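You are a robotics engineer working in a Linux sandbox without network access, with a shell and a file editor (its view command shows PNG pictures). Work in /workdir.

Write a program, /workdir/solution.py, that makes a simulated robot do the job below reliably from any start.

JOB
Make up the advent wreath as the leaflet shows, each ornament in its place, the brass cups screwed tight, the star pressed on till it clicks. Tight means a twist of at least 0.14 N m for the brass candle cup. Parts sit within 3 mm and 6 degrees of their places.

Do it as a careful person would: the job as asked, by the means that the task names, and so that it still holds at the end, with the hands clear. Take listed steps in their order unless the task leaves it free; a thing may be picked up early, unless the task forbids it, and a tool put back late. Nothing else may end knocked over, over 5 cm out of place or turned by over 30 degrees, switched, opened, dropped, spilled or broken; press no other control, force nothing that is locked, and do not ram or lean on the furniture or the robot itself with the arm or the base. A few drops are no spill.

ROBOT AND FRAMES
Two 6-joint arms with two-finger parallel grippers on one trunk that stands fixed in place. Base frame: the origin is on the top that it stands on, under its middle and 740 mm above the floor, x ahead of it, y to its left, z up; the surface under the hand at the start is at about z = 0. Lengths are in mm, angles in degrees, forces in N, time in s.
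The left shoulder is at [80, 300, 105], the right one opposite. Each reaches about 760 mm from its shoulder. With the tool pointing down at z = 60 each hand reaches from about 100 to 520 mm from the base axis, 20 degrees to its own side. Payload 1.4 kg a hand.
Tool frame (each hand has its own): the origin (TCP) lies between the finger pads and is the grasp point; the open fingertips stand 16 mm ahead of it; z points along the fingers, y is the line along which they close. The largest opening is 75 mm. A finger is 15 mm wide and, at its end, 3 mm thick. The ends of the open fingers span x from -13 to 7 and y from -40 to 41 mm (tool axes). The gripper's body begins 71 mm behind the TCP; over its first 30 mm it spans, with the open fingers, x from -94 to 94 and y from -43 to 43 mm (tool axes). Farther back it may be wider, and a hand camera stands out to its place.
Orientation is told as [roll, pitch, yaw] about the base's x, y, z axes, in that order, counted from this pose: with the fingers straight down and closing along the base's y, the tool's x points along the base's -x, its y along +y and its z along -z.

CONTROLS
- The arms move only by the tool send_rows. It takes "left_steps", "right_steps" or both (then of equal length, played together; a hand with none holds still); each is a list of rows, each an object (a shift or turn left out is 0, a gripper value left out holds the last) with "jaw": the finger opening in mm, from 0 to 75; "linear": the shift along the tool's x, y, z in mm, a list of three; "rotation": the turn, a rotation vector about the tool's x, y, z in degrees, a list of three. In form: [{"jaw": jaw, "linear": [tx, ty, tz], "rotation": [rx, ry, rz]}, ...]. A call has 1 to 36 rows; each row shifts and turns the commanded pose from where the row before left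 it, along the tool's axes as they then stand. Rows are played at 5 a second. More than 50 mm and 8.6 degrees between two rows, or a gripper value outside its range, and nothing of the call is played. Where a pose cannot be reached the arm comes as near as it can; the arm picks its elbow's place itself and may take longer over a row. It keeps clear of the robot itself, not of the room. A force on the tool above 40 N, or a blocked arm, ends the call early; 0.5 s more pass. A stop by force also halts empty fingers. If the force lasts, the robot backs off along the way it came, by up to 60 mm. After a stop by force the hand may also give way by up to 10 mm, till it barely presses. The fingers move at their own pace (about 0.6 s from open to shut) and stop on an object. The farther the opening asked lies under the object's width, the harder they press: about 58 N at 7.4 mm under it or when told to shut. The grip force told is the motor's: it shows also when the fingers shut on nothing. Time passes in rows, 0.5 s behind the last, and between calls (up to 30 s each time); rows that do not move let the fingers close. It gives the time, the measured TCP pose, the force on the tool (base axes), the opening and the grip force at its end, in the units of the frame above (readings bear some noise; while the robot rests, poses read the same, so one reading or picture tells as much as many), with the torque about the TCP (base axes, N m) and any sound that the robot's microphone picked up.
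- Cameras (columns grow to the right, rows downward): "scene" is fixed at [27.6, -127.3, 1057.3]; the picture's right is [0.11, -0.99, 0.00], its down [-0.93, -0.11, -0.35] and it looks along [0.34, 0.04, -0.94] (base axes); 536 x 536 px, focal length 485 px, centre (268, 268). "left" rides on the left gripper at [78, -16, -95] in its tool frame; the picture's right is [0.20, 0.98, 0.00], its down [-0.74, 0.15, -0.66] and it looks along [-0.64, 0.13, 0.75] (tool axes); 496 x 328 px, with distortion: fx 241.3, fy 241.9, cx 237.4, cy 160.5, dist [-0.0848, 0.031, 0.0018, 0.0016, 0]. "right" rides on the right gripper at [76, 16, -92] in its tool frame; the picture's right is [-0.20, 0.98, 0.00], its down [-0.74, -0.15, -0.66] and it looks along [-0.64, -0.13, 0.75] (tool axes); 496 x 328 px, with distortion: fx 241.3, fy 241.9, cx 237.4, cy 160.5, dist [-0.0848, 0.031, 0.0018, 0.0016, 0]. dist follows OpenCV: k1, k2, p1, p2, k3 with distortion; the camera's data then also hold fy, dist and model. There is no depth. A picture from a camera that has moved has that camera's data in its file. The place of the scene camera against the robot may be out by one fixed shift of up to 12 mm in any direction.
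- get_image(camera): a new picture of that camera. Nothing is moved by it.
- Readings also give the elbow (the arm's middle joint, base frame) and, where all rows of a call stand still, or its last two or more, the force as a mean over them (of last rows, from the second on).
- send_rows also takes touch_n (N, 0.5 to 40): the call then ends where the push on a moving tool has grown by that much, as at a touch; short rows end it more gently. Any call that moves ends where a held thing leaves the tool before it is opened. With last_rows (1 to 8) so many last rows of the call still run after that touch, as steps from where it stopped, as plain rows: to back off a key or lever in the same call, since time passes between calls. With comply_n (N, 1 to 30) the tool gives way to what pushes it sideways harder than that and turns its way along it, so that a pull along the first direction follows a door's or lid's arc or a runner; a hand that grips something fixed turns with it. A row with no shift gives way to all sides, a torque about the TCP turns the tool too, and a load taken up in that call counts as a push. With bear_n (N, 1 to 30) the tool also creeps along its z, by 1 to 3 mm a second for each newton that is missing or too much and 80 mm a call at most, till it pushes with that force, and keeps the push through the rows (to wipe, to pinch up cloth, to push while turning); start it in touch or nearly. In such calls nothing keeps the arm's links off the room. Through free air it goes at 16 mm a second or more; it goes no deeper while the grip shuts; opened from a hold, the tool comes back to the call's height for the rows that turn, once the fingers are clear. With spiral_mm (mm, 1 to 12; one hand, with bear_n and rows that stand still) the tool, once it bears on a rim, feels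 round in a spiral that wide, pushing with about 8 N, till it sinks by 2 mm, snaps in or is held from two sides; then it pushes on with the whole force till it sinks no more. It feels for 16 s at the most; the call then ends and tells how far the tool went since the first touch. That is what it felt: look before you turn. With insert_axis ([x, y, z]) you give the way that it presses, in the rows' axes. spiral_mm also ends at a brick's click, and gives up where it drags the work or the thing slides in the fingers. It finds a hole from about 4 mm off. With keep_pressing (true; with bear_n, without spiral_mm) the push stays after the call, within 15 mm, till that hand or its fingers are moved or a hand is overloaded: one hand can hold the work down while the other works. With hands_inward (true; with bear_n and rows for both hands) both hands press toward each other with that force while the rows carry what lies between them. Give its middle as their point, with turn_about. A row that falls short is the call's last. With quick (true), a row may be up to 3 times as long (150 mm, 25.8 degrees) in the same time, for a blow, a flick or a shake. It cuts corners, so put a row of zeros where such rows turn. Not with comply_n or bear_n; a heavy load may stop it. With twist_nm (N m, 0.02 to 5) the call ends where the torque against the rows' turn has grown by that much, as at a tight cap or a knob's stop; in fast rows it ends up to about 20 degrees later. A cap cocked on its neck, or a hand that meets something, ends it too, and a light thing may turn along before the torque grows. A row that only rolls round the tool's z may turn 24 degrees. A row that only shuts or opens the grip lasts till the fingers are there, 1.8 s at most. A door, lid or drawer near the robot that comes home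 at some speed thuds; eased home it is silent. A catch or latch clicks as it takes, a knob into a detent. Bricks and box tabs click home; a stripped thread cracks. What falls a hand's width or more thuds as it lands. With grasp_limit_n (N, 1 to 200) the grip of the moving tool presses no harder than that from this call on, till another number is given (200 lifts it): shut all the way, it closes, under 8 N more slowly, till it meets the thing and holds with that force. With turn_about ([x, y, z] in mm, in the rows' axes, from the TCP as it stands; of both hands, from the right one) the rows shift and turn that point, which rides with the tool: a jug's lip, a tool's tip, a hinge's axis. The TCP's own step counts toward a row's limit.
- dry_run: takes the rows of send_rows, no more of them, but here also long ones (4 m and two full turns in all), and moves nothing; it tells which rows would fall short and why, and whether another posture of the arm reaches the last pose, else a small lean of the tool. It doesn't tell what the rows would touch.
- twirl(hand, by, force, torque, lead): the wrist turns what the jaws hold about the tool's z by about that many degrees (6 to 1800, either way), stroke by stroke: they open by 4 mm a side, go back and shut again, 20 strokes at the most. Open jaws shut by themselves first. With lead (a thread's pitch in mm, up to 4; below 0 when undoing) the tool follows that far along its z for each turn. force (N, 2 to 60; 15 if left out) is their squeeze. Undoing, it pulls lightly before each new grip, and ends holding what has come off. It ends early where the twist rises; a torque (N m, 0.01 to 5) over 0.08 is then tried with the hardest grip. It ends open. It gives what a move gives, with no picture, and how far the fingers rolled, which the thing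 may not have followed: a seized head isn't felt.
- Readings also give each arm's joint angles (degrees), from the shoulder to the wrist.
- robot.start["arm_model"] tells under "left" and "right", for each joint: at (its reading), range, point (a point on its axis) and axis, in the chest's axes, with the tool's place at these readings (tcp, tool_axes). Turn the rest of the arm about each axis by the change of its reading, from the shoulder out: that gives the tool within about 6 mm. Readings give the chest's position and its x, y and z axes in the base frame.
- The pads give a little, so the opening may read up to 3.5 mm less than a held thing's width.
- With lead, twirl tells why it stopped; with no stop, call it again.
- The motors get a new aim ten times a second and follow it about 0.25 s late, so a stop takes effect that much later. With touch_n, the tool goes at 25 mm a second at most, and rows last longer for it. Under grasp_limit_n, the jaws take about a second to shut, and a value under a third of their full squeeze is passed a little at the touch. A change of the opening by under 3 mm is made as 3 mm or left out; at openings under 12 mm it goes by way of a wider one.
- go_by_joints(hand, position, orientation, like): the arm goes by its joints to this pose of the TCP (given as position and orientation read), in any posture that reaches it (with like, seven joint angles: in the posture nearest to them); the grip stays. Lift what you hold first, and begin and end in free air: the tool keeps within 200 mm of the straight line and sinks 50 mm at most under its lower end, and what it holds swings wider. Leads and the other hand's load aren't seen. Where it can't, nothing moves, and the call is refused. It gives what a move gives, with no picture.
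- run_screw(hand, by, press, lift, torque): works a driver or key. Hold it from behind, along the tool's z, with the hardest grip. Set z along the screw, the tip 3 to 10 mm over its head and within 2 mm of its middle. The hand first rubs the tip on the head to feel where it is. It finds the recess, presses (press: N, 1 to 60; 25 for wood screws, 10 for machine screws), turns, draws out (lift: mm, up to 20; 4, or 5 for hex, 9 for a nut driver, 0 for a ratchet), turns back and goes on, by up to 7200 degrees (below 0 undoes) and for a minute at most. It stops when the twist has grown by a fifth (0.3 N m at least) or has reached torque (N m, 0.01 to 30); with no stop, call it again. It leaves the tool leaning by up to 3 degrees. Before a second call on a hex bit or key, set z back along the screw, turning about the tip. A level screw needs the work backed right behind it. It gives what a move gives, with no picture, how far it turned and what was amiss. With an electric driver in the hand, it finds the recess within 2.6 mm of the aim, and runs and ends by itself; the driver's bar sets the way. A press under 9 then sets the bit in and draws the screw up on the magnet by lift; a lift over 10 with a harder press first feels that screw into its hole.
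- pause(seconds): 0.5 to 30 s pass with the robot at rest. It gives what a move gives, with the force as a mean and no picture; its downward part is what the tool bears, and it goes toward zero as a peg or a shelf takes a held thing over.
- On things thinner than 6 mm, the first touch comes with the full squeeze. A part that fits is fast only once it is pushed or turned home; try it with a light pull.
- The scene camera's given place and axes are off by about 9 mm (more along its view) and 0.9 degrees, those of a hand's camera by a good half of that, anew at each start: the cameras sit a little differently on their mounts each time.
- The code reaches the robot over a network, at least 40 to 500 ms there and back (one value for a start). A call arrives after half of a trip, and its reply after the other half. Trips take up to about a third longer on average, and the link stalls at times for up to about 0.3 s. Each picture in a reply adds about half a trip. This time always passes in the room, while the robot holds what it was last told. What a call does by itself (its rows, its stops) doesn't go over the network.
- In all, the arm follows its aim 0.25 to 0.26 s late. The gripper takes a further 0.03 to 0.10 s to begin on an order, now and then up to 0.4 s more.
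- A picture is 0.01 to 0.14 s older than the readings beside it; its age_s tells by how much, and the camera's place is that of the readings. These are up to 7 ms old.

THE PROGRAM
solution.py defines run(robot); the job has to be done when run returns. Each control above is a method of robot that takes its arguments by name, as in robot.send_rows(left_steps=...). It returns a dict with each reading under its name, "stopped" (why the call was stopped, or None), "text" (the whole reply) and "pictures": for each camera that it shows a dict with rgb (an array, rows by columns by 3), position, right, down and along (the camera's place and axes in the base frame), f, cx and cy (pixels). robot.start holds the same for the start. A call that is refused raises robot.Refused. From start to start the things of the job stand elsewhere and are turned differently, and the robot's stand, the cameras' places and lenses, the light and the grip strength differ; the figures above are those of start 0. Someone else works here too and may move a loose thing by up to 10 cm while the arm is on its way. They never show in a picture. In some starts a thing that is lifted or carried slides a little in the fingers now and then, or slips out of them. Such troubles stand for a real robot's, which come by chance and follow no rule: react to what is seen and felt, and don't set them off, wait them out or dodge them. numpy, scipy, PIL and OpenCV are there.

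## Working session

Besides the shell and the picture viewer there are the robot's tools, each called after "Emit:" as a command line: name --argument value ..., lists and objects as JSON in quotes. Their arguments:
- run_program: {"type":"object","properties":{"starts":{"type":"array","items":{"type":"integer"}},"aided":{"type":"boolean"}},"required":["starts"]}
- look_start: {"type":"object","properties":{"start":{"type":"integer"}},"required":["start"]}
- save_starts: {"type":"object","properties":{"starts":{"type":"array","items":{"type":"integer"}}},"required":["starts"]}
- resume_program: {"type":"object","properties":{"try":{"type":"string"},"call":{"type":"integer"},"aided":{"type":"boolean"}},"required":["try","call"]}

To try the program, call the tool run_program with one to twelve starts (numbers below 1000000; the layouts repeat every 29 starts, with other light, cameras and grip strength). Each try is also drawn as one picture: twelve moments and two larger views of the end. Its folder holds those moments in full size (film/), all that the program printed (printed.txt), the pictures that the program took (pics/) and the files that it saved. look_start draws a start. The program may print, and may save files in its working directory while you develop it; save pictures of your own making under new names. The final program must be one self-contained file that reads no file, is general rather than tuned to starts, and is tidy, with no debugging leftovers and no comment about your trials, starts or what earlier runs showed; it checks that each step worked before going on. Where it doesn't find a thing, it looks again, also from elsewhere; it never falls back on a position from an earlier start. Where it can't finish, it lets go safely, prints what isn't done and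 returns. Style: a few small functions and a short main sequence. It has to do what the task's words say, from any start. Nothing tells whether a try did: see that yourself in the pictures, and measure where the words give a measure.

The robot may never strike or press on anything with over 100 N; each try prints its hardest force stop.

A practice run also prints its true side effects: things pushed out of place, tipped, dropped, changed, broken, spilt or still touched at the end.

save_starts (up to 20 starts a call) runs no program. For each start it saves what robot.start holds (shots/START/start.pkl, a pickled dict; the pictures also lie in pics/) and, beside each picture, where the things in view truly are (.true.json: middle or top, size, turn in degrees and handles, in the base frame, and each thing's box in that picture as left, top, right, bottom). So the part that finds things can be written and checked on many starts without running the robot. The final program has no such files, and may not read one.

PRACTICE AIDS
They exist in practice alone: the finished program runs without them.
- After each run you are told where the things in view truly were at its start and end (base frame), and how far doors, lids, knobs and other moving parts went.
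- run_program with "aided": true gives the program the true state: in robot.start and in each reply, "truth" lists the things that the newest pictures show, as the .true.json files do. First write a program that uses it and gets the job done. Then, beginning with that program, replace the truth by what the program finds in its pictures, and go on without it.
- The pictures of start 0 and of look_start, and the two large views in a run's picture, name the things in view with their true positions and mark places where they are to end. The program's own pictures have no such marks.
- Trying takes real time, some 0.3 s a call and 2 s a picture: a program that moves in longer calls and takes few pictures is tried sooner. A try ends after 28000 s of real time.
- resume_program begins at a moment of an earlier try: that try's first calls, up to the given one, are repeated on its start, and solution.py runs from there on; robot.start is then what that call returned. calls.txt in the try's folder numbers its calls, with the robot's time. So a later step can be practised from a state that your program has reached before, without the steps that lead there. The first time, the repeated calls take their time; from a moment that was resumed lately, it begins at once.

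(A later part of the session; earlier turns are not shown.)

```bash
cd /workdir; cat src/e_plan.py src/f_site.py
```

```text
from d_shapes import *
# ---------------------------------------------------------------- keeping clear

TRAVEL_GAP = 25.


def solid(pose, half, radius):
    """A box with its upright edges rounded off; with no length and width it is a cylinder."""
    return np.r_[pose[0], pose[1].ravel(), half, radius]


def part_solids(part):
    solids = []
    for colour, points, _ in part.shape:
        low, high = points.min(0), points.max(0)
        half = (high - low) / 2
        radius = 0.5 if colour == "grey" else half[:2].min()
        solids.append(solid(compose(part.pose, ((low + high) / 2, LEVEL)), half - [radius, radius, 0], radius))
    return solids


def part_balls(part):
    """Balls that fill out a part, in its own frame."""
    balls = []
    for _, points, _ in part.shape:
        radius, low, high = abs(points[:, :2]).max(), points[:, 2].min(), points[:, 2].max()
        inset = min(0.7 * radius, (high - low) / 2)
        balls += [(0, 0, z, radius) for z in np.linspace(low + inset, high - inset, int((high - low) / (radius + 3)) + 1)]
    return np.array(balls)


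def rod(a, b, radius):
    return solid(((a + b) / 2, swing(UP, b - a)), (0, 0, norm(b - a) / 2 + 0.7 * radius), radius)


def clearance(balls, solids):
    """The least gap between each set of balls (x, y, z, radius) and the solids."""
    sets = balls.reshape(-1, *balls.shape[-2:])
    if len(sets) > 1 and balls.size * len(solids) > 1e6:
        return np.concatenate([clearance(half, solids) for half in np.array_split(sets, 2)]).reshape(balls.shape[:-2])
    axes = solids[:, 3:12].reshape(-1, 3, 3).astype(np.float32)
    middles = np.einsum("mi,mij->jm", solids[:, :3], axes).astype(np.float32)
    half, radius = solids[:, 12:15].T.astype(np.float32), solids[:, 15].astype(np.float32)
    balls = balls.astype(np.float32)
    x, y, z = (abs(balls[..., :3] @ axes[:, :, k].T - middles[k]) - half[k] for k in range(3))
    across = np.sqrt(np.maximum(x, 0) ** 2 + np.maximum(y, 0) ** 2) - radius
    gap = np.sqrt(np.maximum(across, 0) ** 2 + np.maximum(z, 0) ** 2) + np.minimum(np.maximum(across, z), 0)
    return (gap.min(-1) - balls[..., 3]).min(-1)


def finger_balls(jaw):
    balls = []
    for z in (13.6, 7, -1, -10, -20, -32, -45, -59):
        front = np.interp(z, [-59, -45, -32, -1, 16], [-98, -60, -43, -16, -3])
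        r = np.interp(z, [-49, -13, 16], [12, 3.5, 1.5])
        for x in np.linspace(front + r, 6.5 - r, int((6.5 - front) / (8 + r)) + 2):
            balls += [(x, side * (jaw / 2 + r), z, r) for side in (-1, 1)]
    return np.array(balls)


def body_balls(sign):
    """The gripper's body, the wrist and the camera on its bracket."""
    balls = [(x, y, -81, 16) for x in np.linspace(-79, -7, 5) for y in np.linspace(-32, 32, 4)]
    balls += [(x, y, z, 4) for x in (-92, 4) for y in (-42, 0, 42) for z in (-64, -82, -101)]
    balls += [(-44, 0, z, 36) for z in (-118, -142, -166)]
    balls += [(x, y * sign, z, r) for x, y, z, r in ((86, -17, -104, 25), (58, -12, -116, 17), (34, -8, -120, 17),
                                                     (10, -4, -122, 17))]
    return np.array(balls)


def carried(balls, poses):
    """Balls of the tool's frame at each of these tool poses."""
    points = balls[:, :3] @ np.swapaxes(poses[1], -1, -2) + poses[0][..., None, :]
    return np.concatenate([points, np.broadcast_to(balls[:, 3:], points.shape[:-1] + (1,))], -1)


def strung(a, b, count, radius):
    points = np.linspace(a, b, count, axis=-2)
    return np.concatenate([points, np.full(points.shape[:-1] + (1,), radius)], -1)


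def arm_solids(arm, posture):
    """The room that the other arm has to leave to this one."""
    elbow, hinge, wrist, tool = links(arm.base, posture)
    hand = [solid(compose(tool, (np.array(at), LEVEL)), half, 35) for at, half in
            (((-43, 0, -45), (45, 45, 85)), ((60, 0, -110), (45, 25, 55)))]
    return hand + arm_base(arm) + [rod(arm.root, elbow, 65), rod(elbow, hinge, 75), rod(hinge, wrist, 75),
                                   rod(wrist, tool[0] - 100 * tool[1][:, 2], 75)]


def arm_base(arm):
    foot = arm.read_base[0] * [1, 1, 0], LEVEL
    return [solid(foot, (2, 67, 70), 48), solid(foot, (0, 0, 119), 68)]


def arm_gap(arm, postures, things, ground, jaw, load):
    """How far the arm, with a load of balls, stays from things, ground and itself. The fingertips may skim the ground."""
    elbow, hinge, wrist, tools = links(arm.base, postures)
    fingers = finger_balls(jaw)
    tips = carried(fingers[fingers[:, 2] > -25], tools)
    body = carried(np.vstack([fingers[fingers[:, 2] < -25], body_balls(arm.sign), load]), tools)
    hand = np.concatenate([tips, body], -2)
    upper = strung(np.broadcast_to(arm.root, elbow.shape), elbow, 7, 38)
    limbs = np.concatenate([strung(elbow, hinge, 7, 50), strung(hinge, wrist, 2, 42), upper[..., 3:, :]], -2)
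    own = (norm(hand[..., None, :3] - upper[..., None, :, :3]).min(-1) - hand[..., 3] - 43).min(-1)
    skim = clearance(tips, ground)
    return np.min([own, clearance(hand, np.array(arm_base(arm))), clearance(np.concatenate([hand, limbs], -2), things),
                   10 + skim, 8 + 4 * skim, clearance(np.concatenate([body, limbs], -2), ground)], axis=0)


def waypoints(arm, ends, count):
    """Postures to pass through: above the two ends, folded up, and scattered in between."""
    folded = [np.r_[q[0], fold, q[4:] * share] for q in ends for share in (0, 1) for fold in (HOME[1:4], (-50, 110, 80))]
    raised = [q + np.array([0, -1, more, -more / 2, 0, 0]) * by for q in ends for by in (5, 10, 20, 35)
              for more in (-0.7, 0, 0.7)]
    anchors = np.array(list(ends) + folded)
    mixed = CHANCE.dirichlet(np.full(len(anchors), 0.3), count) @ anchors
    return np.vstack([folded, raised, mixed + CHANCE.normal(0, [10, 10, 12, 15, 15, 20], (count, 6))])


def route(arm, goal, gap):
    """A clear way of postures from here to the goal; gap(postures) tells how clear they are."""
    ends = np.array([arm.q, goal])
    end_places, end_gaps = forward(arm.base, ends)[0], gap(ends)

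    def clear(postures):
        away = norm(forward(arm.base, postures)[0][:, None] - end_places)
        return gap(postures) > np.minimum((end_gaps - 2 + wanted * away / 125).min(1), wanted)

    for count, wanted in ((20, TRAVEL_GAP), (150, TRAVEL_GAP), (150, 0.55 * TRAVEL_GAP)):
        nodes = waypoints(arm, ends, count)
        nodes = np.vstack([ends, nodes[clear(nodes) & (arm.room(nodes) > 3)]])
        cost = norm((nodes[:, None] - nodes) * [1, 1, 1, 0.5, 0.5, 0.3]) + 8
        legs = {}
        for _ in range(2 * count):
            towards, chain = dijkstra(cost, indices=1, return_predecessors=True)[1], [0]
            while chain[-1] not in (1, -9999):
                chain.append(towards[chain[-1]])
            if chain[-1] != 1:
                break
            for a, b in zip(chain, chain[1:]):
                if (a, b) not in legs:
                    legs[a, b] = arm.sweep(nodes[a], nodes[b])
                    if not clear(np.linspace(nodes[a], nodes[b], 2 * len(legs[a, b]) + 1)[1:-1]).all():
                        cost[a, b] = cost[b, a] = np.inf
                        break
            else:
                return np.vstack([np.vstack([legs[leg], legs[leg][-1:]]) for leg in zip(chain, chain[1:])])
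    raise Trouble(f"no clear way for the {arm.side} arm")
from e_plan import *
import hook  #DEV
# ---------------------------------------------------------------- the work place

LEAFLET_LEAN = 27.


class Site:
    """What is known of the work place: the arms, the wreath, the boards and the parts."""

    def __init__(self, robot):
        self.arms = [Arm(robot, "left"), Arm(robot, "right")]
        self.wreath = self.middle = None   # its pose now, and where on the table it stood at first
        self.parts, self.boards, self.leaflet = [], [], None
        self.unseen = True   # while so, the hands stay above anything that may stand on the table

    def note(self, *words):  #DEV
        say("[%d]" % self.arms[0].robot.n, *words)  #DEV
    def truth(self, part, foot=None): return hook.truth(self, part, foot)  #DEV
    def checkpoint(self): hook.checkpoint(self)  #DEV

    def other(self, arm):
        return self.arms[arm is self.arms[0]]

    def missing(self):
        return [kind for kind in KINDS if sum(part.kind == kind for part in self.parts) < KINDS[kind].count]

    def in_seat(self, kind, seat):
        return next((part for part in self.parts if (part.kind, part.seat) == (kind, seat)), None)

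    def clicked(self):
        return any("snap" in arm.sounds for arm in self.arms)

    def room(self):
        """The robot's trunk, and the walls and the leaflet, which stand about the wreath."""
        walls = ([0, 1050, 0], (2000, 490, 2000)), ([0, -1100, 0], (2000, 495, 2000)), ([880, 0, 0], (495, 2000, 2000))
        foot, width = (self.leaflet, 210) if self.leaflet else ((self.middle + [160, 0, 0], spin(1, LEAFLET_LEAN)), 265)
        return [solid((0 * UP, LEVEL), (0, 0, 60), 60), solid((0 * UP, LEVEL), (0, 0, 1200), 42),
                solid(compose(foot, ([35, 0, 145], LEVEL)), (35, width, 158), 5)] + [
            solid((self.middle + at, LEVEL), half, 5) for at, half in walls]

    def ground(self):
        """The table, the wreath's base with its bow, and the boards' plates."""
        base = [solid(compose(self.wreath, ((x, 0, -WREATH_TOP / 2), LEVEL)), (0, y, WREATH_TOP / 2), radius)
                for x, y, radius in ((0, 0, WREATH_RADIUS + 2), (BOW[0], 14, 16))]
        return [solid((-500 * UP, LEVEL), (2000, 2000, 500), 1)] + base + [part_solids(board)[0] for board in self.boards]

    def things(self, but=()):
        """The boards' rails and the parts that are not in a hand."""
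        but = [*but, *(arm.load for arm in self.arms)]
        return [piece for board in self.boards for piece in part_solids(board)[1:]] + [
            piece for part in self.parts if part not in but for piece in part_solids(part)]

    def level(self, point):
        """The height of the table, board, rail or wreath under a point."""
        solids = np.array(self.ground() + self.things(but=self.parts))
        return next((z for z in (WREATH_TOP, 26., 8.) if clearance(np.array([[*point[:2], z - 1, 0]]), solids) < 0), 0.)

    def gap(self, arm, jaw, part=None):
        """A function that tells how clear of everything the arm is in each of some postures.

        For a hold on a part, that part does not count and the other arm is taken to be parked.
        """
        other = self.other(arm)
        things = self.room() + self.things([part]) + arm_solids(other, HOME if part else other.q)
        things += [solid((np.array([600., 0, 0]), LEVEL), (480, 900, 122), 5)] * self.unseen
        load = carried(part_balls(arm.load), arm.held) if arm.load and not part else np.zeros((0, 4))
        things, ground = np.array(things), np.array(self.ground())
        return lambda postures: arm_gap(arm, postures, things, ground, jaw, load)

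    def travel(self, arm, posture, jaw=None):
        path = route(arm, posture, self.gap(arm, jaw or arm.width))
        arm.free_height = forward(arm.base, posture)[0][2]
        arm.run(path, jaw=jaw, still=1)

    def park(self, arm):
        if not arm.parked:
            self.travel(arm, HOME)

    def clear(self, arm):
        """Parks an arm; if the other one stands in its way, that one first."""
        try:
            self.park(arm)
        except Trouble:
            self.park(self.other(arm))
            self.park(arm)


def wreath_viewpoints(site, arm, count=9):
    """Postures as unlike each other as can be, each of which shows most of the wreath's marks."""
    yaw, lean, side, x, y, z = CHANCE.uniform([-100, -5, -25, -140, -140, 150], [100, 50, 25, 140, 140, 300], (6000, 6)).T
    tools = site.wreath[0] * [1, 1, 0] + np.c_[x, y, z], tool_axes(bearing(site.wreath[0] - arm.root) + yaw, lean, side)
    postures, cameras = arm.joints(tools), compose(tools, arm.mount)
    shown = arm.blind.sees(arm.blind.project(put(site.wreath, MARKS), cameras), 12).sum(1)
    sights = cameras[0] - site.wreath[0]
    postures = postures[(shown >= 8) & (arm.room(postures) > 5) & (norm(sights) < 370) & (unit(sights)[:, 2] > 0.65)][:250]
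    postures = postures[site.gap(arm, 75)(postures) > TRAVEL_GAP]
    chosen = [arm.q]
    for _ in range(count):
        chosen.append(postures[norm((postures[:, None] - chosen) * [3, 2, 1.5, 0.7, 1, 0.6]).min(1).argmax()])
    return sorted(chosen[1:], key=lambda q: q[5])


def first_view(arm, wreath):
    """Looks about from high up until the wreath shows. Gives the view and the wreath's rough x, y and yaw."""
    for target in (wreath[:2], [300, 110 * arm.sign], [300, -110 * arm.sign], [420, 0], [200, 0]):
        target = np.r_[target, WREATH_TOP]
        arm.follow(arm.sweep(arm.q, arm.joints(viewing_pose(arm, target, bearing(target - arm.root), 22, 0, 340))))
        view = arm.look()
        if found := match_marks(view, wreath[2], 45):
            return view, found
    raise Trouble("the wreath is not to be seen")


def find_leaflet(site, views):
    """The pose of the leaflet's lower edge, from where the bright sheet ends on three sides; None if that does not show."""
    rims = [np.array([[0, y, 297], [0, y, z], [0, -y, z], [0, -y, 297]]) for y, z in ((206, 4), (214, -4))]
    rims = np.array([np.linspace(rim[:-1], rim[1:], 20) for rim in rims]).reshape(-1, 3)
    x, y, yaw = np.mgrid[145:235:3, -70:80:4, -3:3.1:1.5].reshape(3, -1)
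    feet = site.middle + np.c_[x, y, 0 * x], spin(2, yaw) @ spin(1, LEAFLET_LEAN)
    points, steps = rims @ np.swapaxes(feet[1], 1, 2) + feet[0][:, None], 0
    for view in views:
        pixels = view.project(points)
        inside, outside = np.split(np.log(sample(view.rgb[..., 0], pixels) + 8.), 2, axis=1)
        seen = np.all(np.split(view.sees(pixels, 2), 2, axis=1), axis=0)
        steps += (np.clip(inside - outside, -0.08, 0.08) * seen).sum(1)
    site.note("leaflet", round(steps.max()), x[steps.argmax()], y[steps.argmax()], yaw[steps.argmax()])  #DEV
    return (feet[0][steps.argmax()], feet[1][steps.argmax()]) if steps.max() > 12 else None


def learn_arms(site):
    """Finds the wreath and the leaflet behind it, and calibrates both arms on the wreath."""
    wreath, views = np.array([320., 0., 0.]), []
    for arm in site.arms:
        arm.follow(np.vstack([up := arm.line((arm.pose[0] + 70 * UP, tool_axes(0, 20))), arm.sweep(up[-1], HOME)]), jaw=75)
    for arm in site.arms:
        view, found = first_view(arm, wreath)
        wreath = calibrate([arm], [view], found)
        site.wreath, site.middle = wreath_pose(*wreath), wreath * [1, 1, 0]
        views.append(view)
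        for q in wreath_viewpoints(site, arm):
            with contextlib.suppress(Trouble):
                site.travel(arm, q)
            view = arm.look()
            if match_marks(view, wreath[2], 20):
                views.append(view)
        site.park(arm)
    wreath = calibrate(site.arms, views, wreath)
    for arm in site.arms:
        arm.tips = find_fingertips([view for view in views if view.arm is arm])
    wreath = calibrate(site.arms, views, wreath)
    site.wreath, site.middle = wreath_pose(*wreath), wreath * [1, 1, 0]
    site.leaflet = find_leaflet(site, views)
    site.note("learnt", wreath, round(calibrate.rms, 2), len(views))  #DEV


def viewpoints(arm, targets, near, far, count):
    """Scattered postures from which the arm's camera looks at one of the targets, and the camera's poses."""
    aims = targets[CHANCE.integers(len(targets), size=count)]
    yaw, lean, side, distance = CHANCE.uniform([-115, -25, -25, near], [115, 45, 25, far], (count, 4)).T
    postures = arm.joints(viewing_pose(arm, aims, bearing(aims - arm.root) + yaw, lean, side, distance))
    postures = postures[arm.room(postures) > 4]
    return postures, compose(forward(arm.base, postures), arm.mount)


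def survey_postures(site, arm, cells, count):
    """A few postures that between them show each cell of the table from several sides."""
    postures, cameras = viewpoints(arm, cells, 260, 420, 3000)
    clear = site.gap(arm, 75)(postures) > TRAVEL_GAP
    postures, cameras = postures[clear], (cameras[0][clear], cameras[1][clear])
    sights = cameras[0][:, None] - cells
    worth = arm.blind.sees(arm.blind.project(cells, cameras), 18) * np.clip(unit(sights)[..., 2] * 5 - 2.5, 0, 1)
    worth *= np.minimum(330 / norm(sights), 1) ** 2
    chosen = []
    for _ in range(count):
        chosen.append(worth.sum(1).argmax())
        alike = (unit(sights) * unit(sights[chosen[-1]])).sum(-1) > np.cos(np.radians(22))
        worth *= np.where(worth[chosen[-1]] > 0, np.where(alike, 0.15, 0.45), 1)
    order = [arm.q]
    left = list(postures[chosen])
    while left:
        order.append(left.pop(np.argmin([norm(q - order[-1]) for q in left])))
    return order[1:]


def table_cells(site, step):
    x, y = np.mgrid[-320:240:step, -530:540:step].reshape(2, -1)
    cells = np.c_[x, y, 0 * x + 20] + site.middle
    return cells[cells[:, 0] > 40]


def survey_views(site, arm, cells, count):
    views = []
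    for q in survey_postures(site, arm, cells, count):
        with contextlib.suppress(Trouble):
            site.travel(arm, q, 75)
            views.append(arm.look())
    site.park(arm)
    return views
```

```bash
cd /workdir; cat src/g_find.py src/h_grasp.py
```

```text
from f_site import *
# ---------------------------------------------------------------- finding the things


def find_board(site, views, sign):
    """The board on one side of the wreath: a rectangle darker and bluer than the table."""
    x, y = np.mgrid[-190:230:2, 90:510:2]
    ground = np.stack([x, y * sign, 0 * x], -1) + site.middle + 8 * UP
    layers = []
    for view in views:
        masks, pixels = colour_masks(view), view.project(ground)
        rgb = np.log(sample(view.rgb, pixels) * view.balance + 0.01)
        plain = view.sees(pixels, 2) & (sample(masks["plain"].view(np.uint8), pixels) > 0)
        layers.append(np.ma.array(np.minimum(rgb @ [2.5, 0.5, -2], -0.3), mask=~plain))
    shade = np.ma.median(np.ma.stack(layers), axis=0)
    shade = shade.filled(np.ma.median(shade)).astype(np.float32)
    best = -np.inf
    offsets = np.stack(np.mgrid[-140:141:2, -140:141:2], -1)
    for yaw in np.arange(-30, 30.1, 1.5):
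        out = (abs((offsets * [1, sign]) @ spin(2, yaw)[:2, :2]) - [85, 110]).max(-1)
        frame = np.where(abs(out) < 8, np.sign(out), 0)
        frame[frame < 0] *= (frame > 0).sum() / (frame < 0).sum()
        match = cv2.filter2D(shade, -1, frame.astype(np.float32))[40:-40, 50:-50]
        if match.max() > best:
            i, j = np.unravel_index(match.argmax(), match.shape)
            best, pose = match.max(), (ground[i + 40, j + 50] * [1, 1, 0], spin(2, yaw))
    return Part("candle board" if sign > 0 else "trimmings board", pose)


def true_up(board, views, parts):
    """Moves a board onto the holes that show in it and the parts that stand in them."""
    marks = [(view, find_marks(view.rgb)) for view in views]
    points = np.vstack([view.on_level(found[:, :2], 26)[found[:, 2] < 0.25] for view, found in marks if len(found)]
                       + [part.pose[0] for part in parts if part.floor == 26] * 3 + [np.zeros((0, 3))])
    holes, prior = BOARD_HOLES[board.kind], near_pose(board.pose, [6, 6, 0.01], 0.01, 3)
    for reach in (15, 10, 5, 3):
        apart = norm((points[:, None] - put(board.pose, holes))[..., :2])
        near, own = apart.min(1) < reach, holes[apart.argmin(1)]
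        board.pose, = refine(lambda at: np.r_[(put(at, own) - points)[near, :2].ravel() * 2 / reach, prior(at)],
                             [board.pose], [board.pose[0]])


def colour_votes(views, cells, colours):
    """For each colour, the points above the cells that show it in several views and the ground in hardly any."""
    low, high = cells.min(0) - 18, cells.max(0) + 18
    grid = np.stack(np.meshgrid(np.arange(low[0], high[0], 5), np.arange(low[1], high[1], 5), np.arange(5, 105, 7.),
                                indexing="ij"), -1)
    votes = {colour: np.zeros(grid.shape[:-1], np.float32) for colour in [*colours, "plain"]}
    for view in views:
        pixels = view.project(grid)
        seen = view.sees(pixels)
        column, row = pixels[seen].round().astype(int).T
        masks = colour_masks(view)
        masks = masks | {"plain": masks["plain"] & ~grown(masks["cone"], 8)}
        for colour, count in votes.items():
            count[seen] += masks[colour][row, column]
    return grid, {colour: np.where((votes[colour] >= 2) & (votes[colour] >= 3 * votes["plain"]), votes[colour], 0)
                  for colour in colours}


def best_views(views, point, count=5):
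    showing = [view for view in views if view.sees(view.project(point), 10)]
    return sorted(showing, key=lambda view: norm(view.pose[0] - point))[:count]


def resting(kind, tilt, heading, point, level):
    """A part at rest on a level, with its core over a point."""
    R = spin(2, heading) @ spin(0, tilt)
    return Part(kind, (np.r_[(point - R[:, 2] * KINDS[kind].core)[:2], level - lowest(Part(kind, (0 * UP, R)))], R))


def guesses(site, kind, point):
    """The ways in which a part can stand or lie at a point."""
    level = site.level(point)
    out = [resting(kind, tilt, heading, point, level) for tilt in KINDS[kind].tilts
           for heading in (range(0, 360, 15) if tilt % 180 or kind == "star" else [0])]
    if level > 20 and kind not in ("cup", "star"):
        out.append(Part(kind, (np.r_[point[:2], level - 18], LEVEL), level))
    return out


def settled(views, guess, shift=8, reaches=REACHES):
    """A resting part fitted to the views; a single view tells less. What stands nearly upright stands upright."""
    core, (height, tilt) = KINDS[guess.kind].core, (4, 12) if len(views) > 1 else (2.4, 6)
    turns = (0.5, 30) if guess.tilt < 1 and guess.kind != "cup" else (tilt, 4)
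    part = fit_part(views, guess, near_pose(guess.pose, (shift, shift, min(shift, height)), *turns, core), reaches)
    if part.tilt < 9:
        R = swing(part.pose[1][:, 2], UP) @ part.pose[1]
        part.pose = part.core - core * UP, R
    return part


def lookalikes(part):
    """Poses that are easily mistaken for this one: tipped a little, or with another of the star's points up."""
    middle = put(part.pose, KINDS[part.kind].core * UP)
    turns = spin(1, np.arange(0, 360, 72 if part.kind == "star" else 360))
    tips = [LEVEL, *spin(0, [-22, 22]), *spin(1, [-22, 22])]
    return [part.at((middle - KINDS[part.kind].core * R[:, 2], R)) for R in (tip @ part.pose[1] @ R for tip in tips for R in turns)]


def sunk(site, part):
    """How deep a part reaches into the table, the wreath's base or a board's plate."""
    corners = put(part.pose, np.vstack([points for _, points, _ in part.shape]))
    return -clearance(np.c_[corners, 0 * corners[:, 0]], np.array(site.ground()))


def adrift(site, part):
    """How far a part floats above, or is sunk in, what it would rest on."""
    if part.floor > 0:
        return abs(lowest(part) - part.floor + 18)
    return max(sunk(site, part), lowest(part) - site.level(part.core))


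def identify(site, views, kinds, point, known):
    """The part, of one of these kinds, that best explains what the views show at a point beside the known parts."""
    def rank(parts):
        for part in parts:
            part.score = likeness(views, part) - max(adrift(site, part) - 3, 0) / 40
        return sorted(parts, key=lambda part: -part.score)

    views = [unhidden(view, Part(kinds[0], (point - KINDS[kinds[0]].core * UP, LEVEL)), known)
             for view in best_views(views, point)]
    tried = [guess for kind in kinds for guess in rank(guesses(site, kind, point))[:2]]
    tried += [guess for kind in kinds for guess in guesses(site, kind, point) if guess.tilt < 1 and kind != "star"]
    part = rank([settled(views, guess) for guess in tried])[0]
    if part.tilt > 9 and part.score > 0.3:
        part = rank([part] + [settled(views, guess, 3, (4, 3, 2, 1.5)) for guess in lookalikes(part)])[0]
    return part


def densest(points, weights):
    tree = KDTree(points)
    point = points[np.argmax([weights[near].sum() for near in tree.query_ball_point(points, 13)])]
    for _ in range(3):
        near = tree.query_ball_point(point, 22)
        point = np.average(points[near], axis=0, weights=weights[near])
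    return point


def find_parts(site, views, cells):
    """Adds the parts that show above the cells and are not yet known."""
    grid, votes = colour_votes(views, cells, dict.fromkeys(kind.colour for kind in KINDS.values()))
    ruled_out = (norm((grid - site.wreath[0])[..., :2]) < WREATH_RADIUS + 12) & (grid[..., 2] < WREATH_TOP + 6)
    ruled_out |= norm(grid - put(site.wreath, BOW)) < 32
    ruled_out |= clearance(np.concatenate([grid, 0 * grid[..., :1]], -1)[..., None, :], np.array(site.room())) < 5
    for colour, weight in votes.items():
        points, weight = grid[(weight > 0) & ~ruled_out], weight[(weight > 0) & ~ruled_out]
        kinds = [kind for kind in KINDS if KINDS[kind].colour == colour]
        for _ in range(sum(KINDS[kind].count for kind in kinds) + 3):
            keep = np.ones(len(points), bool)
            for known in site.parts:
                keep &= clearance(np.c_[points, 0 * weight][:, None], np.array(part_solids(known))) > 8
            points, weight = points[keep], weight[keep]
            if weight.sum() < 15:
                break
            point = densest(points, weight)
            part = identify(site, views, kinds, point, site.parts)
            if part.score > 0.3: site.note("found", colour, point, part.kind, round(part.score, 2), part.pose[0], round(part.tilt))  #DEV
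            if part.score > 0.5:
                site.parts.append(part)
            points, weight = points[norm(points - point) > 18], weight[norm(points - point) > 18]


def take_stock(site, arm, views, cells):
    """Adds what one arm's views show of the board and the parts on its side. Of surplus parts, the likeliest stay."""
    if len(site.boards) < 2:
        site.boards.append(find_board(site, views, arm.sign))
    known = len(site.parts)
    find_parts(site, views, cells)
    true_up(site.boards[arm.sign < 0], views, site.parts)
    for part in site.parts[known:]:
        part.pose = settled([unhidden(view, part, site.parts) for view in best_views(views, part.core)], part).pose
        part.pose = shifted(part.pose, np.clip(sunk(site, part), 0, 4) * UP)
    site.parts.sort(key=lambda part: (part.seat is None, -part.score))
    site.parts = [part for i, part in enumerate(site.parts)
                  if sum(other.kind == part.kind for other in site.parts[:i]) < KINDS[part.kind].count]


def survey(site):
    """Finds all parts that are not on the wreath. While some are missing, it looks again from elsewhere."""
    site.parts = [part for part in site.parts if part.seat is not None]
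    site.unseen = True
    cells, views = table_cells(site, 35), {arm: [] for arm in site.arms}
    for inner, nearest in ((120, 110), (-60, 0), (-60, 0)):
        for arm in site.arms:
            own = cells[((cells - site.middle)[:, 1] * arm.sign > inner) & (cells[:, 0] > nearest)]
            if site.missing():
                views[arm] += survey_views(site, arm, own, 7)
                take_stock(site, arm, views[arm], own)
    site.unseen = False
from g_find import *
# ---------------------------------------------------------------- measuring against the wreath

# Height of each kind's foot at the mouth of its seat, and at home in it.
DEPTHS = {"cup": (41, 38), "candle": (64, 45), "star": (130.4, 123.4)} | dict.fromkeys(
    ("fir", "blue", "gold", "cone", "rose"), (WREATH_TOP, 16.4))


def seated(site, kind, seat):
    """A part as it stands when it has been put in a seat."""
    mouth, home = DEPTHS[kind]
    return Part(kind, compose(site.wreath, (SEATS[seat] + (home - WREATH_TOP) * UP, LEVEL)),
                -99. if kind in ("cup", "star") else mouth)


def mark_misses(site, view, marks, reach):
    """A function that tells how badly a camera pose puts the wreath's free holes and studs on the marks found."""
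    points = put(site.wreath, MARKS)
    apart = norm(view.project(points)[:, None] - marks[:, :2]) + 999 * (IS_STUD[:, None] != (marks[:, 2] > 0.25))
    near = apart.min(1, initial=999) < [reach * scale_at(view, point) + 1 for point in points]
    near &= view.sees(view.project(points)) & ~np.isin(range(9), [part.seat for part in site.parts])
    pixels = marks[apart[near].argmin(1), :2] if near.any() else np.zeros((0, 2))
    return lambda camera: (view.project(points[near], camera) - pixels).ravel() / (0.15 * reach)


def measure(site, views, parts, prior):
    """Fits the views to the wreath and the cups fixed on it, and with them the parts; prior(cameras, poses) holds those.

    Each view keeps as its fix the motion that takes places on the wreath to where its arm finds them.
    """
    raw, marks = [view.pose for view in views], [find_marks(view.rgb) for view in views]
    cups = [part for part in site.parts if part.kind == "cup" and part.fast and part not in parts]
    steady = near_pose(site.wreath, [2.5, 2.5, 1.5], 0.5, 1)
    for reach in REACHES:
        fixed = [[mark_misses(site, view, found, reach)] + [edge_misses(unhidden(view, cup, site.parts), cup, reach)
                                                            for cup in cups] for view, found in zip(views, marks)]
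        loose = [[edge_misses(unhidden(view, part, site.parts), part, reach) for part in parts] for view in views]

        def misses(*poses):
            cameras, places = poses[:len(views)], poses[len(views):]
            out = [prior(cameras, places)]
            for camera, before, landmarks, edges in zip(cameras, raw, fixed, loose):
                out += [steady(compose(compose(before, inverse(camera)), site.wreath))]
                out += [term(camera=camera) for term in landmarks] + [term(at, camera) for term, at in zip(edges, places)]
            return np.concatenate(out)

        poses = refine(misses, [thing.pose for thing in views + parts],
                       [site.wreath[0]] * len(views) + [part.core for part in parts])
        for thing, pose in zip(views + parts, poses):
            thing.pose = pose
    for view, before, landmarks in zip(views, raw, fixed):
        view.fix = compose(before, inverse(view.pose))
        view.landmarks = sum(len(term(camera=view.pose)) for term in landmarks)


def shows_well(site, views, part):
    shows_well.last = likeness([unhidden(view, part, site.parts) for view in views], part, 0.2)  #DEV
    return likeness([unhidden(view, part, site.parts) for view in views], part, 0.2) > 0.5


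def in_fingers(held, grip):
    """A prior for a part's pose in the tool's frame: it can slide and pivot only along the pads."""
    pad = put(inverse(held), grip.depth * UP)
    return lambda at: np.r_[(put(at, pad) - put(held, pad)) / [2, 0.6, 2], turn_of(at[1] @ held[1].T) / [1.5, 3, 1.5]]


def load_in_view(site, arm, views):
    """The held part's pose in the tool's frame as the views show it, also if it has slipped far."""
    part, tool, pad = arm.load, arm.pose, arm.grip.depth * UP
    part.pose = compose(tool, arm.sure)
    views, down = [unhidden(view, part, site.parts) for view in views], unit(-tool[1][2] * [1, 0, 1])

    def fitted(held):
        prior = in_fingers(held, arm.grip)
        return fit_part(views, part.at(compose(tool, held)), lambda at: prior(compose(inverse(tool), at))).pose

    def purity(pose):
        return likeness(views, part.at(pose), 0.12)

    slips = {(slide, pivot): compose((pad + slide * down, spin(1, pivot)), shifted(arm.sure, -pad))
             for slide in range(-8, 29, 4) for pivot in range(-45, 46, 15) if slide > 4 or slide < -4 or pivot}
    slip = max(slips, key=lambda slip: purity(compose(tool, slips[slip])) - abs(slip[1]) / 200)
    near, far = fitted(arm.sure), fitted(slips[slip])
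    if purity(far) > max(purity(near) + 0.1 + abs(slip[1]) / 300, 0.65):
        site.note("  SLIP", slip, round(purity(near), 2), round(purity(far), 2))  #DEV
        near, arm.sure = far, compose(inverse(tool), far)
    return compose(inverse(tool), near)


def watch_post(site, arm, point, homely, least):
    """A posture from which the free arm sees a point from the side of the one that works there, or None.

    The more homely, the nearer it is to the parked one, and the less straight at the point the camera looks.
    """
    worker = site.other(arm)
    postures, cameras = viewpoints(arm, point + CHANCE.normal(0, min(homely, 1) * 130, (999, 3)), 170, 400, 8000)
    sights, own = cameras[0] - point, compose(worker.pose, worker.mount)[0] - point
    shown = arm.blind.sees(arm.blind.project(np.vstack([point, point + 50 * UP, put(site.wreath, MARKS)]), cameras), 20)
    worth = 0.7 * norm(np.cross(unit(sights), unit(own))) + 0.7 * abs(np.sin(np.radians(bearing(sights) - bearing(own))))
    worth -= norm(sights) / 500 + abs(unit(sights)[:, 2] - 0.55)
    worth += shown.sum(1) / 25 - homely * norm(postures - HOME) / 150
    hand = carried(np.vstack([finger_balls(worker.width), body_balls(worker.sign)]), worker.pose)
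    blocks = site.things() + [solid((at[:3], LEVEL), (0, 0, at[3]), at[3]) for at in hand[::2]]
    clear = clearance(strung(point + 30 * unit(sights), cameras[0], 25, 0), np.array(blocks)) > 8
    clear &= shown[:, :2].all(1) & (shown.sum(1) > 6) & (norm(sights) < 450)
    postures, worth = postures[clear], worth[clear]
    gaps = site.gap(arm, 75)(postures) if clear.any() else np.zeros(1)
    return postures[np.argmax(worth + np.minimum(gaps, 50) / 120 - 9 * (gaps < least))] if gaps.max() > least else None


def watch(site, arm, point):
    """Sends the free arm to watch a point. Tells whether it got there."""
    for homely, least in ((0, TRAVEL_GAP), (0.5, TRAVEL_GAP), (1, 18), (1, 12), (2, 12)):
        if (post := watch_post(site, arm, point, homely, least)) is not None:
            try:
                site.travel(arm, post, 75)
                return True
            except Trouble as trouble:  #DEV
                site.note("  no watch", trouble)  #DEV
            #FINAL except Trouble:
                site.park(arm)
    return False


def side_view(arm, worker):
    """The free arm's view, in which the working hand counts as covering things."""
    view = arm.look()
    view.covered = view.covered | grown(hand_mask(view, compose(inverse(worker.pose), view.pose), worker.width), 2)
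    return view


# ---------------------------------------------------------------- choosing a grip

# Height on the part; depth on the pads; opening; force; the part's width; the lift that clears the part; the best lean;
# turns about the part's axis that give the same grip; slant about the star's middle, to another pair of its points;
# how much wider the part may be where it tapers.
ANY_TURN = tuple(range(0, 360, 10))
Grip = collections.namedtuple("Grip", "height depth opening force width rise lean turns slant taper", defaults=(ANY_TURN, 0, 0))
STAR_FACES = Grip(22.5, 8, 28, 45, 7, 32, 15, (0, 180))
GRIPS = {
    "cup": [Grip(26.5, 6, 46, 40, 26, 30, 12), Grip(22, 10, 46, 40, 26, 30, 12), Grip(4.5, 11.5, 44, 30, 23.5, 30, 12)],
    "candle": [Grip(70, 9, 40, 30, 20, 45, 24), Grip(55, 9, 40, 30, 20, 45, 24)],
    "fir": [Grip(97, 6, 38, 30, 19.5, 38, 24, taper=5), Grip(96, 11.5, 38, 40, 16, 38, 24, taper=8),
            Grip(66, 6, 54, 30, 30, 45, 24, taper=9)],
    "star": [STAR_FACES] + [Grip(23.6, 12.5, 48, 30, 33, 30, 24, (90, 270), slant) for slant in (0, 72, 144)],
    "blue": [Grip(41, 6, 48, 30, 29, 38, 33)],
    "gold": [Grip(41, 6, 48, 30, 29, 38, 33)],
    "cone": [Grip(39, 6, 52, 25, 30.5, 40, 39)],
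    "rose": [Grip(39, 6, 56, 10, 34.5, 38, 33)],
}
LEANS = np.arange(-180, 180, 6.)
LOOSE = 12.   # how far the fingers open to let go
Way = collections.namedtuple("Way", "worth spare part arm grip hold")


def holds(grip, leans, turns):
    """Tool poses in a part's frame, by lean and turn."""
    axes = tool_axes(0, np.asarray(leans, float)[..., None])
    slanted = compose((18 * UP, spin(0, grip.slant)), ((grip.height - 18) * UP - axes @ [0, 0, grip.depth], axes))
    return compose((0 * UP, spin(2, np.asarray(turns, float))), slanted)


def ease(site, arm, part, grip, tools, jaw):
    """How many mm the arm has to spare, up to 20, at each of these tool poses on a part and above them.

    It is less where the hand's camera cannot see the part's lower end, and where something went wrong before.
    """
    rises = np.multiply.outer([0, 0.5, 1], grip.rise * UP).reshape(3, *[1] * (tools[0].ndim - 1), 3)
    postures, upward = arm.joints(shifted(tools, rises)), tools[1][..., 2, :]
    room, lean = arm.room(postures).min(0), np.degrees(np.arctan2(-upward[..., 0], -upward[..., 2]))
    spare = np.minimum(2 * room, 20 - 0.14 * abs(lean - grip.lean))
    usable = (room > 0) & (abs(lean) < 100) & (abs(upward[..., 1]) < 0.6)
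    if usable.any():
        tools = tools[0][usable], tools[1][usable]
        gaps = site.gap(arm, jaw, part)(postures[:, usable]).min(0)
        own = clearance(carried(body_balls(arm.sign), tools), np.array(part_solids(part))) + 5
        lower_end = put(part.pose, (max(part.floor - part.pose[0][2], 0) + 10) * UP)
        eyes = compose(tools, arm.mount)[0]
        sights = [strung(aim + 0 * eyes, eyes + up * UP, 20, 0)[:, 3:] for aim, up in ((lower_end, 0), (part.core, grip.rise))]
        low, high = clearance(np.array(sights), np.array(site.things([part])))
        in_view = np.minimum(9 + 1.5 * np.clip(low, 0, 8), 6.5 + np.clip(high + 2, 0, 14))
        spare[usable] = np.min([spare[usable], gaps, own, in_view], axis=0)
    for posture in arm.mishaps:
        spare -= np.maximum(spare - 2, 0) * 0.5 * np.exp(-(norm(postures[0] - posture) / 35) ** 2)
    return np.where(usable, spare + 0.01 * room, -99)


def turns_at(place, grip):
    return ANY_TURN if place.tilt < 1 else grip.turns


def chances(site, part, leaving=False):
    """The ease of every hold, by arm and grip, for taking a part or for leaving it there at any turn."""
    table = {}
    for arm, grip in itertools.product(site.arms, GRIPS[part.kind]):
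        turns, jaw = (turns_at(part, grip), grip.width + LOOSE) if leaving else (grip.turns, grip.opening)
        table[arm, grip] = ease(site, arm, part, grip, compose(part.pose, holds(grip, LEANS, turns)), jaw)
    return table


def best_way(part, here, there):
    """The hold that suits best both where a part is and where it is to go."""
    ways = []
    for arm, grip in here:
        taking, leaving = here[arm, grip], there[arm, grip].max(1, keepdims=True)
        leaving = np.minimum(leaving, np.maximum(ndimage.minimum_filter1d(leaving, 3, axis=0) + 5, 3))
        spare = np.minimum(taking, leaving)
        worth = np.where(spare > 4, spare + 0.2 * (taking + leaving) - 2 * GRIPS[part.kind].index(grip), spare - 20)
        lean, turned = np.unravel_index(worth.argmax(), worth.shape)
        hold = [x[0] for x in holds(grip, LEANS[lean], [grip.turns[turned]])]
        ways.append(Way(worth.max(), spare[lean, turned], part, arm, grip, hold))
    return max(ways, key=lambda way: way.worth)


def free_spots(site, count):
    """Clear places on the table, well apart from each other and not far from the robot."""
    cells = table_cells(site, 20) * [1, 1, 0]
    cells = cells[(abs(cells - site.middle)[:, 1] < 470) & (cells[:, 0] > 110)]
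    solids = np.array(site.room() + site.ground()[1:] + site.things() + [rod(a.root * [1, 1, 0], a.root, 130) for a in site.arms])
    clear = clearance(np.c_[cells, 0 * cells[:, 0]][:, None] + [0, 0, 6, 0], solids)
    worth = np.minimum(clear, 75) - 0.15 * abs(np.min([norm(cells - arm.root) for arm in site.arms], axis=0) - 340)
    for _ in range(count):
        best = worth.argmax()
        yield cells[best], clear[best]
        worth[norm(cells - cells[best]) < 90] = -999


def resting_places(site, kind):
    """Poses in which a part can be put down for a while, spot by spot."""
    for spot, clear in free_spots(site, 10):
        if clear > 0.6 * KINDS[kind].core + 25:
            for tilt in KINDS[kind].stable:
                for heading in range(0, 360, 30 if tilt > 40 else 120 if tilt else 360):
                    yield resting(kind, tilt, heading, spot, 0)


def at_rest(place):
    """A part as it comes to rest on the table when it is let go. One that leans only a little rights itself."""
    if place.tilt < 40:
        return resting(place.kind, 0, bearing(place.pose[1][:, 0]), place.pose[0], 0)
    return place.at(shifted(place.pose, -lowest(place) * UP))


def plan_way(site, parts, goal):
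    """The way to take one of the parts, and where to: the goal or, if that is awkward, a place to take it anew."""
    there, heres = chances(site, goal, True), [chances(site, part) for part in parts]
    direct = max((best_way(part, here, there) for part, here in zip(parts, heres)), key=lambda way: way.worth)
    if direct.spare > 6:
        return direct, goal
    plans = [(direct.spare + 2, direct, goal)]
    for place in resting_places(site, goal.kind):
        if max(plan[0] for plan in plans) > max(12 - len(plans) / 6, 3):
            break
        between = chances(site, place)
        onward = best_way(place, chances(site, at_rest(place)) if 1 < place.tilt < 40 else between, there)
        way = max((best_way(part, here, between) for part, here in zip(parts, heres)), key=lambda way: way.worth)
        plans.append((min(way.spare, onward.spare - 2) + 0.05 * onward.worth, way, place))
    _, way, place = max(plans, key=lambda plan: plan[0] - 999 * (plan[1].spare < 1))
    if way.spare < 1:
        raise Trouble(f"no hand can get at the {goal.kind}")
    return way, place
```

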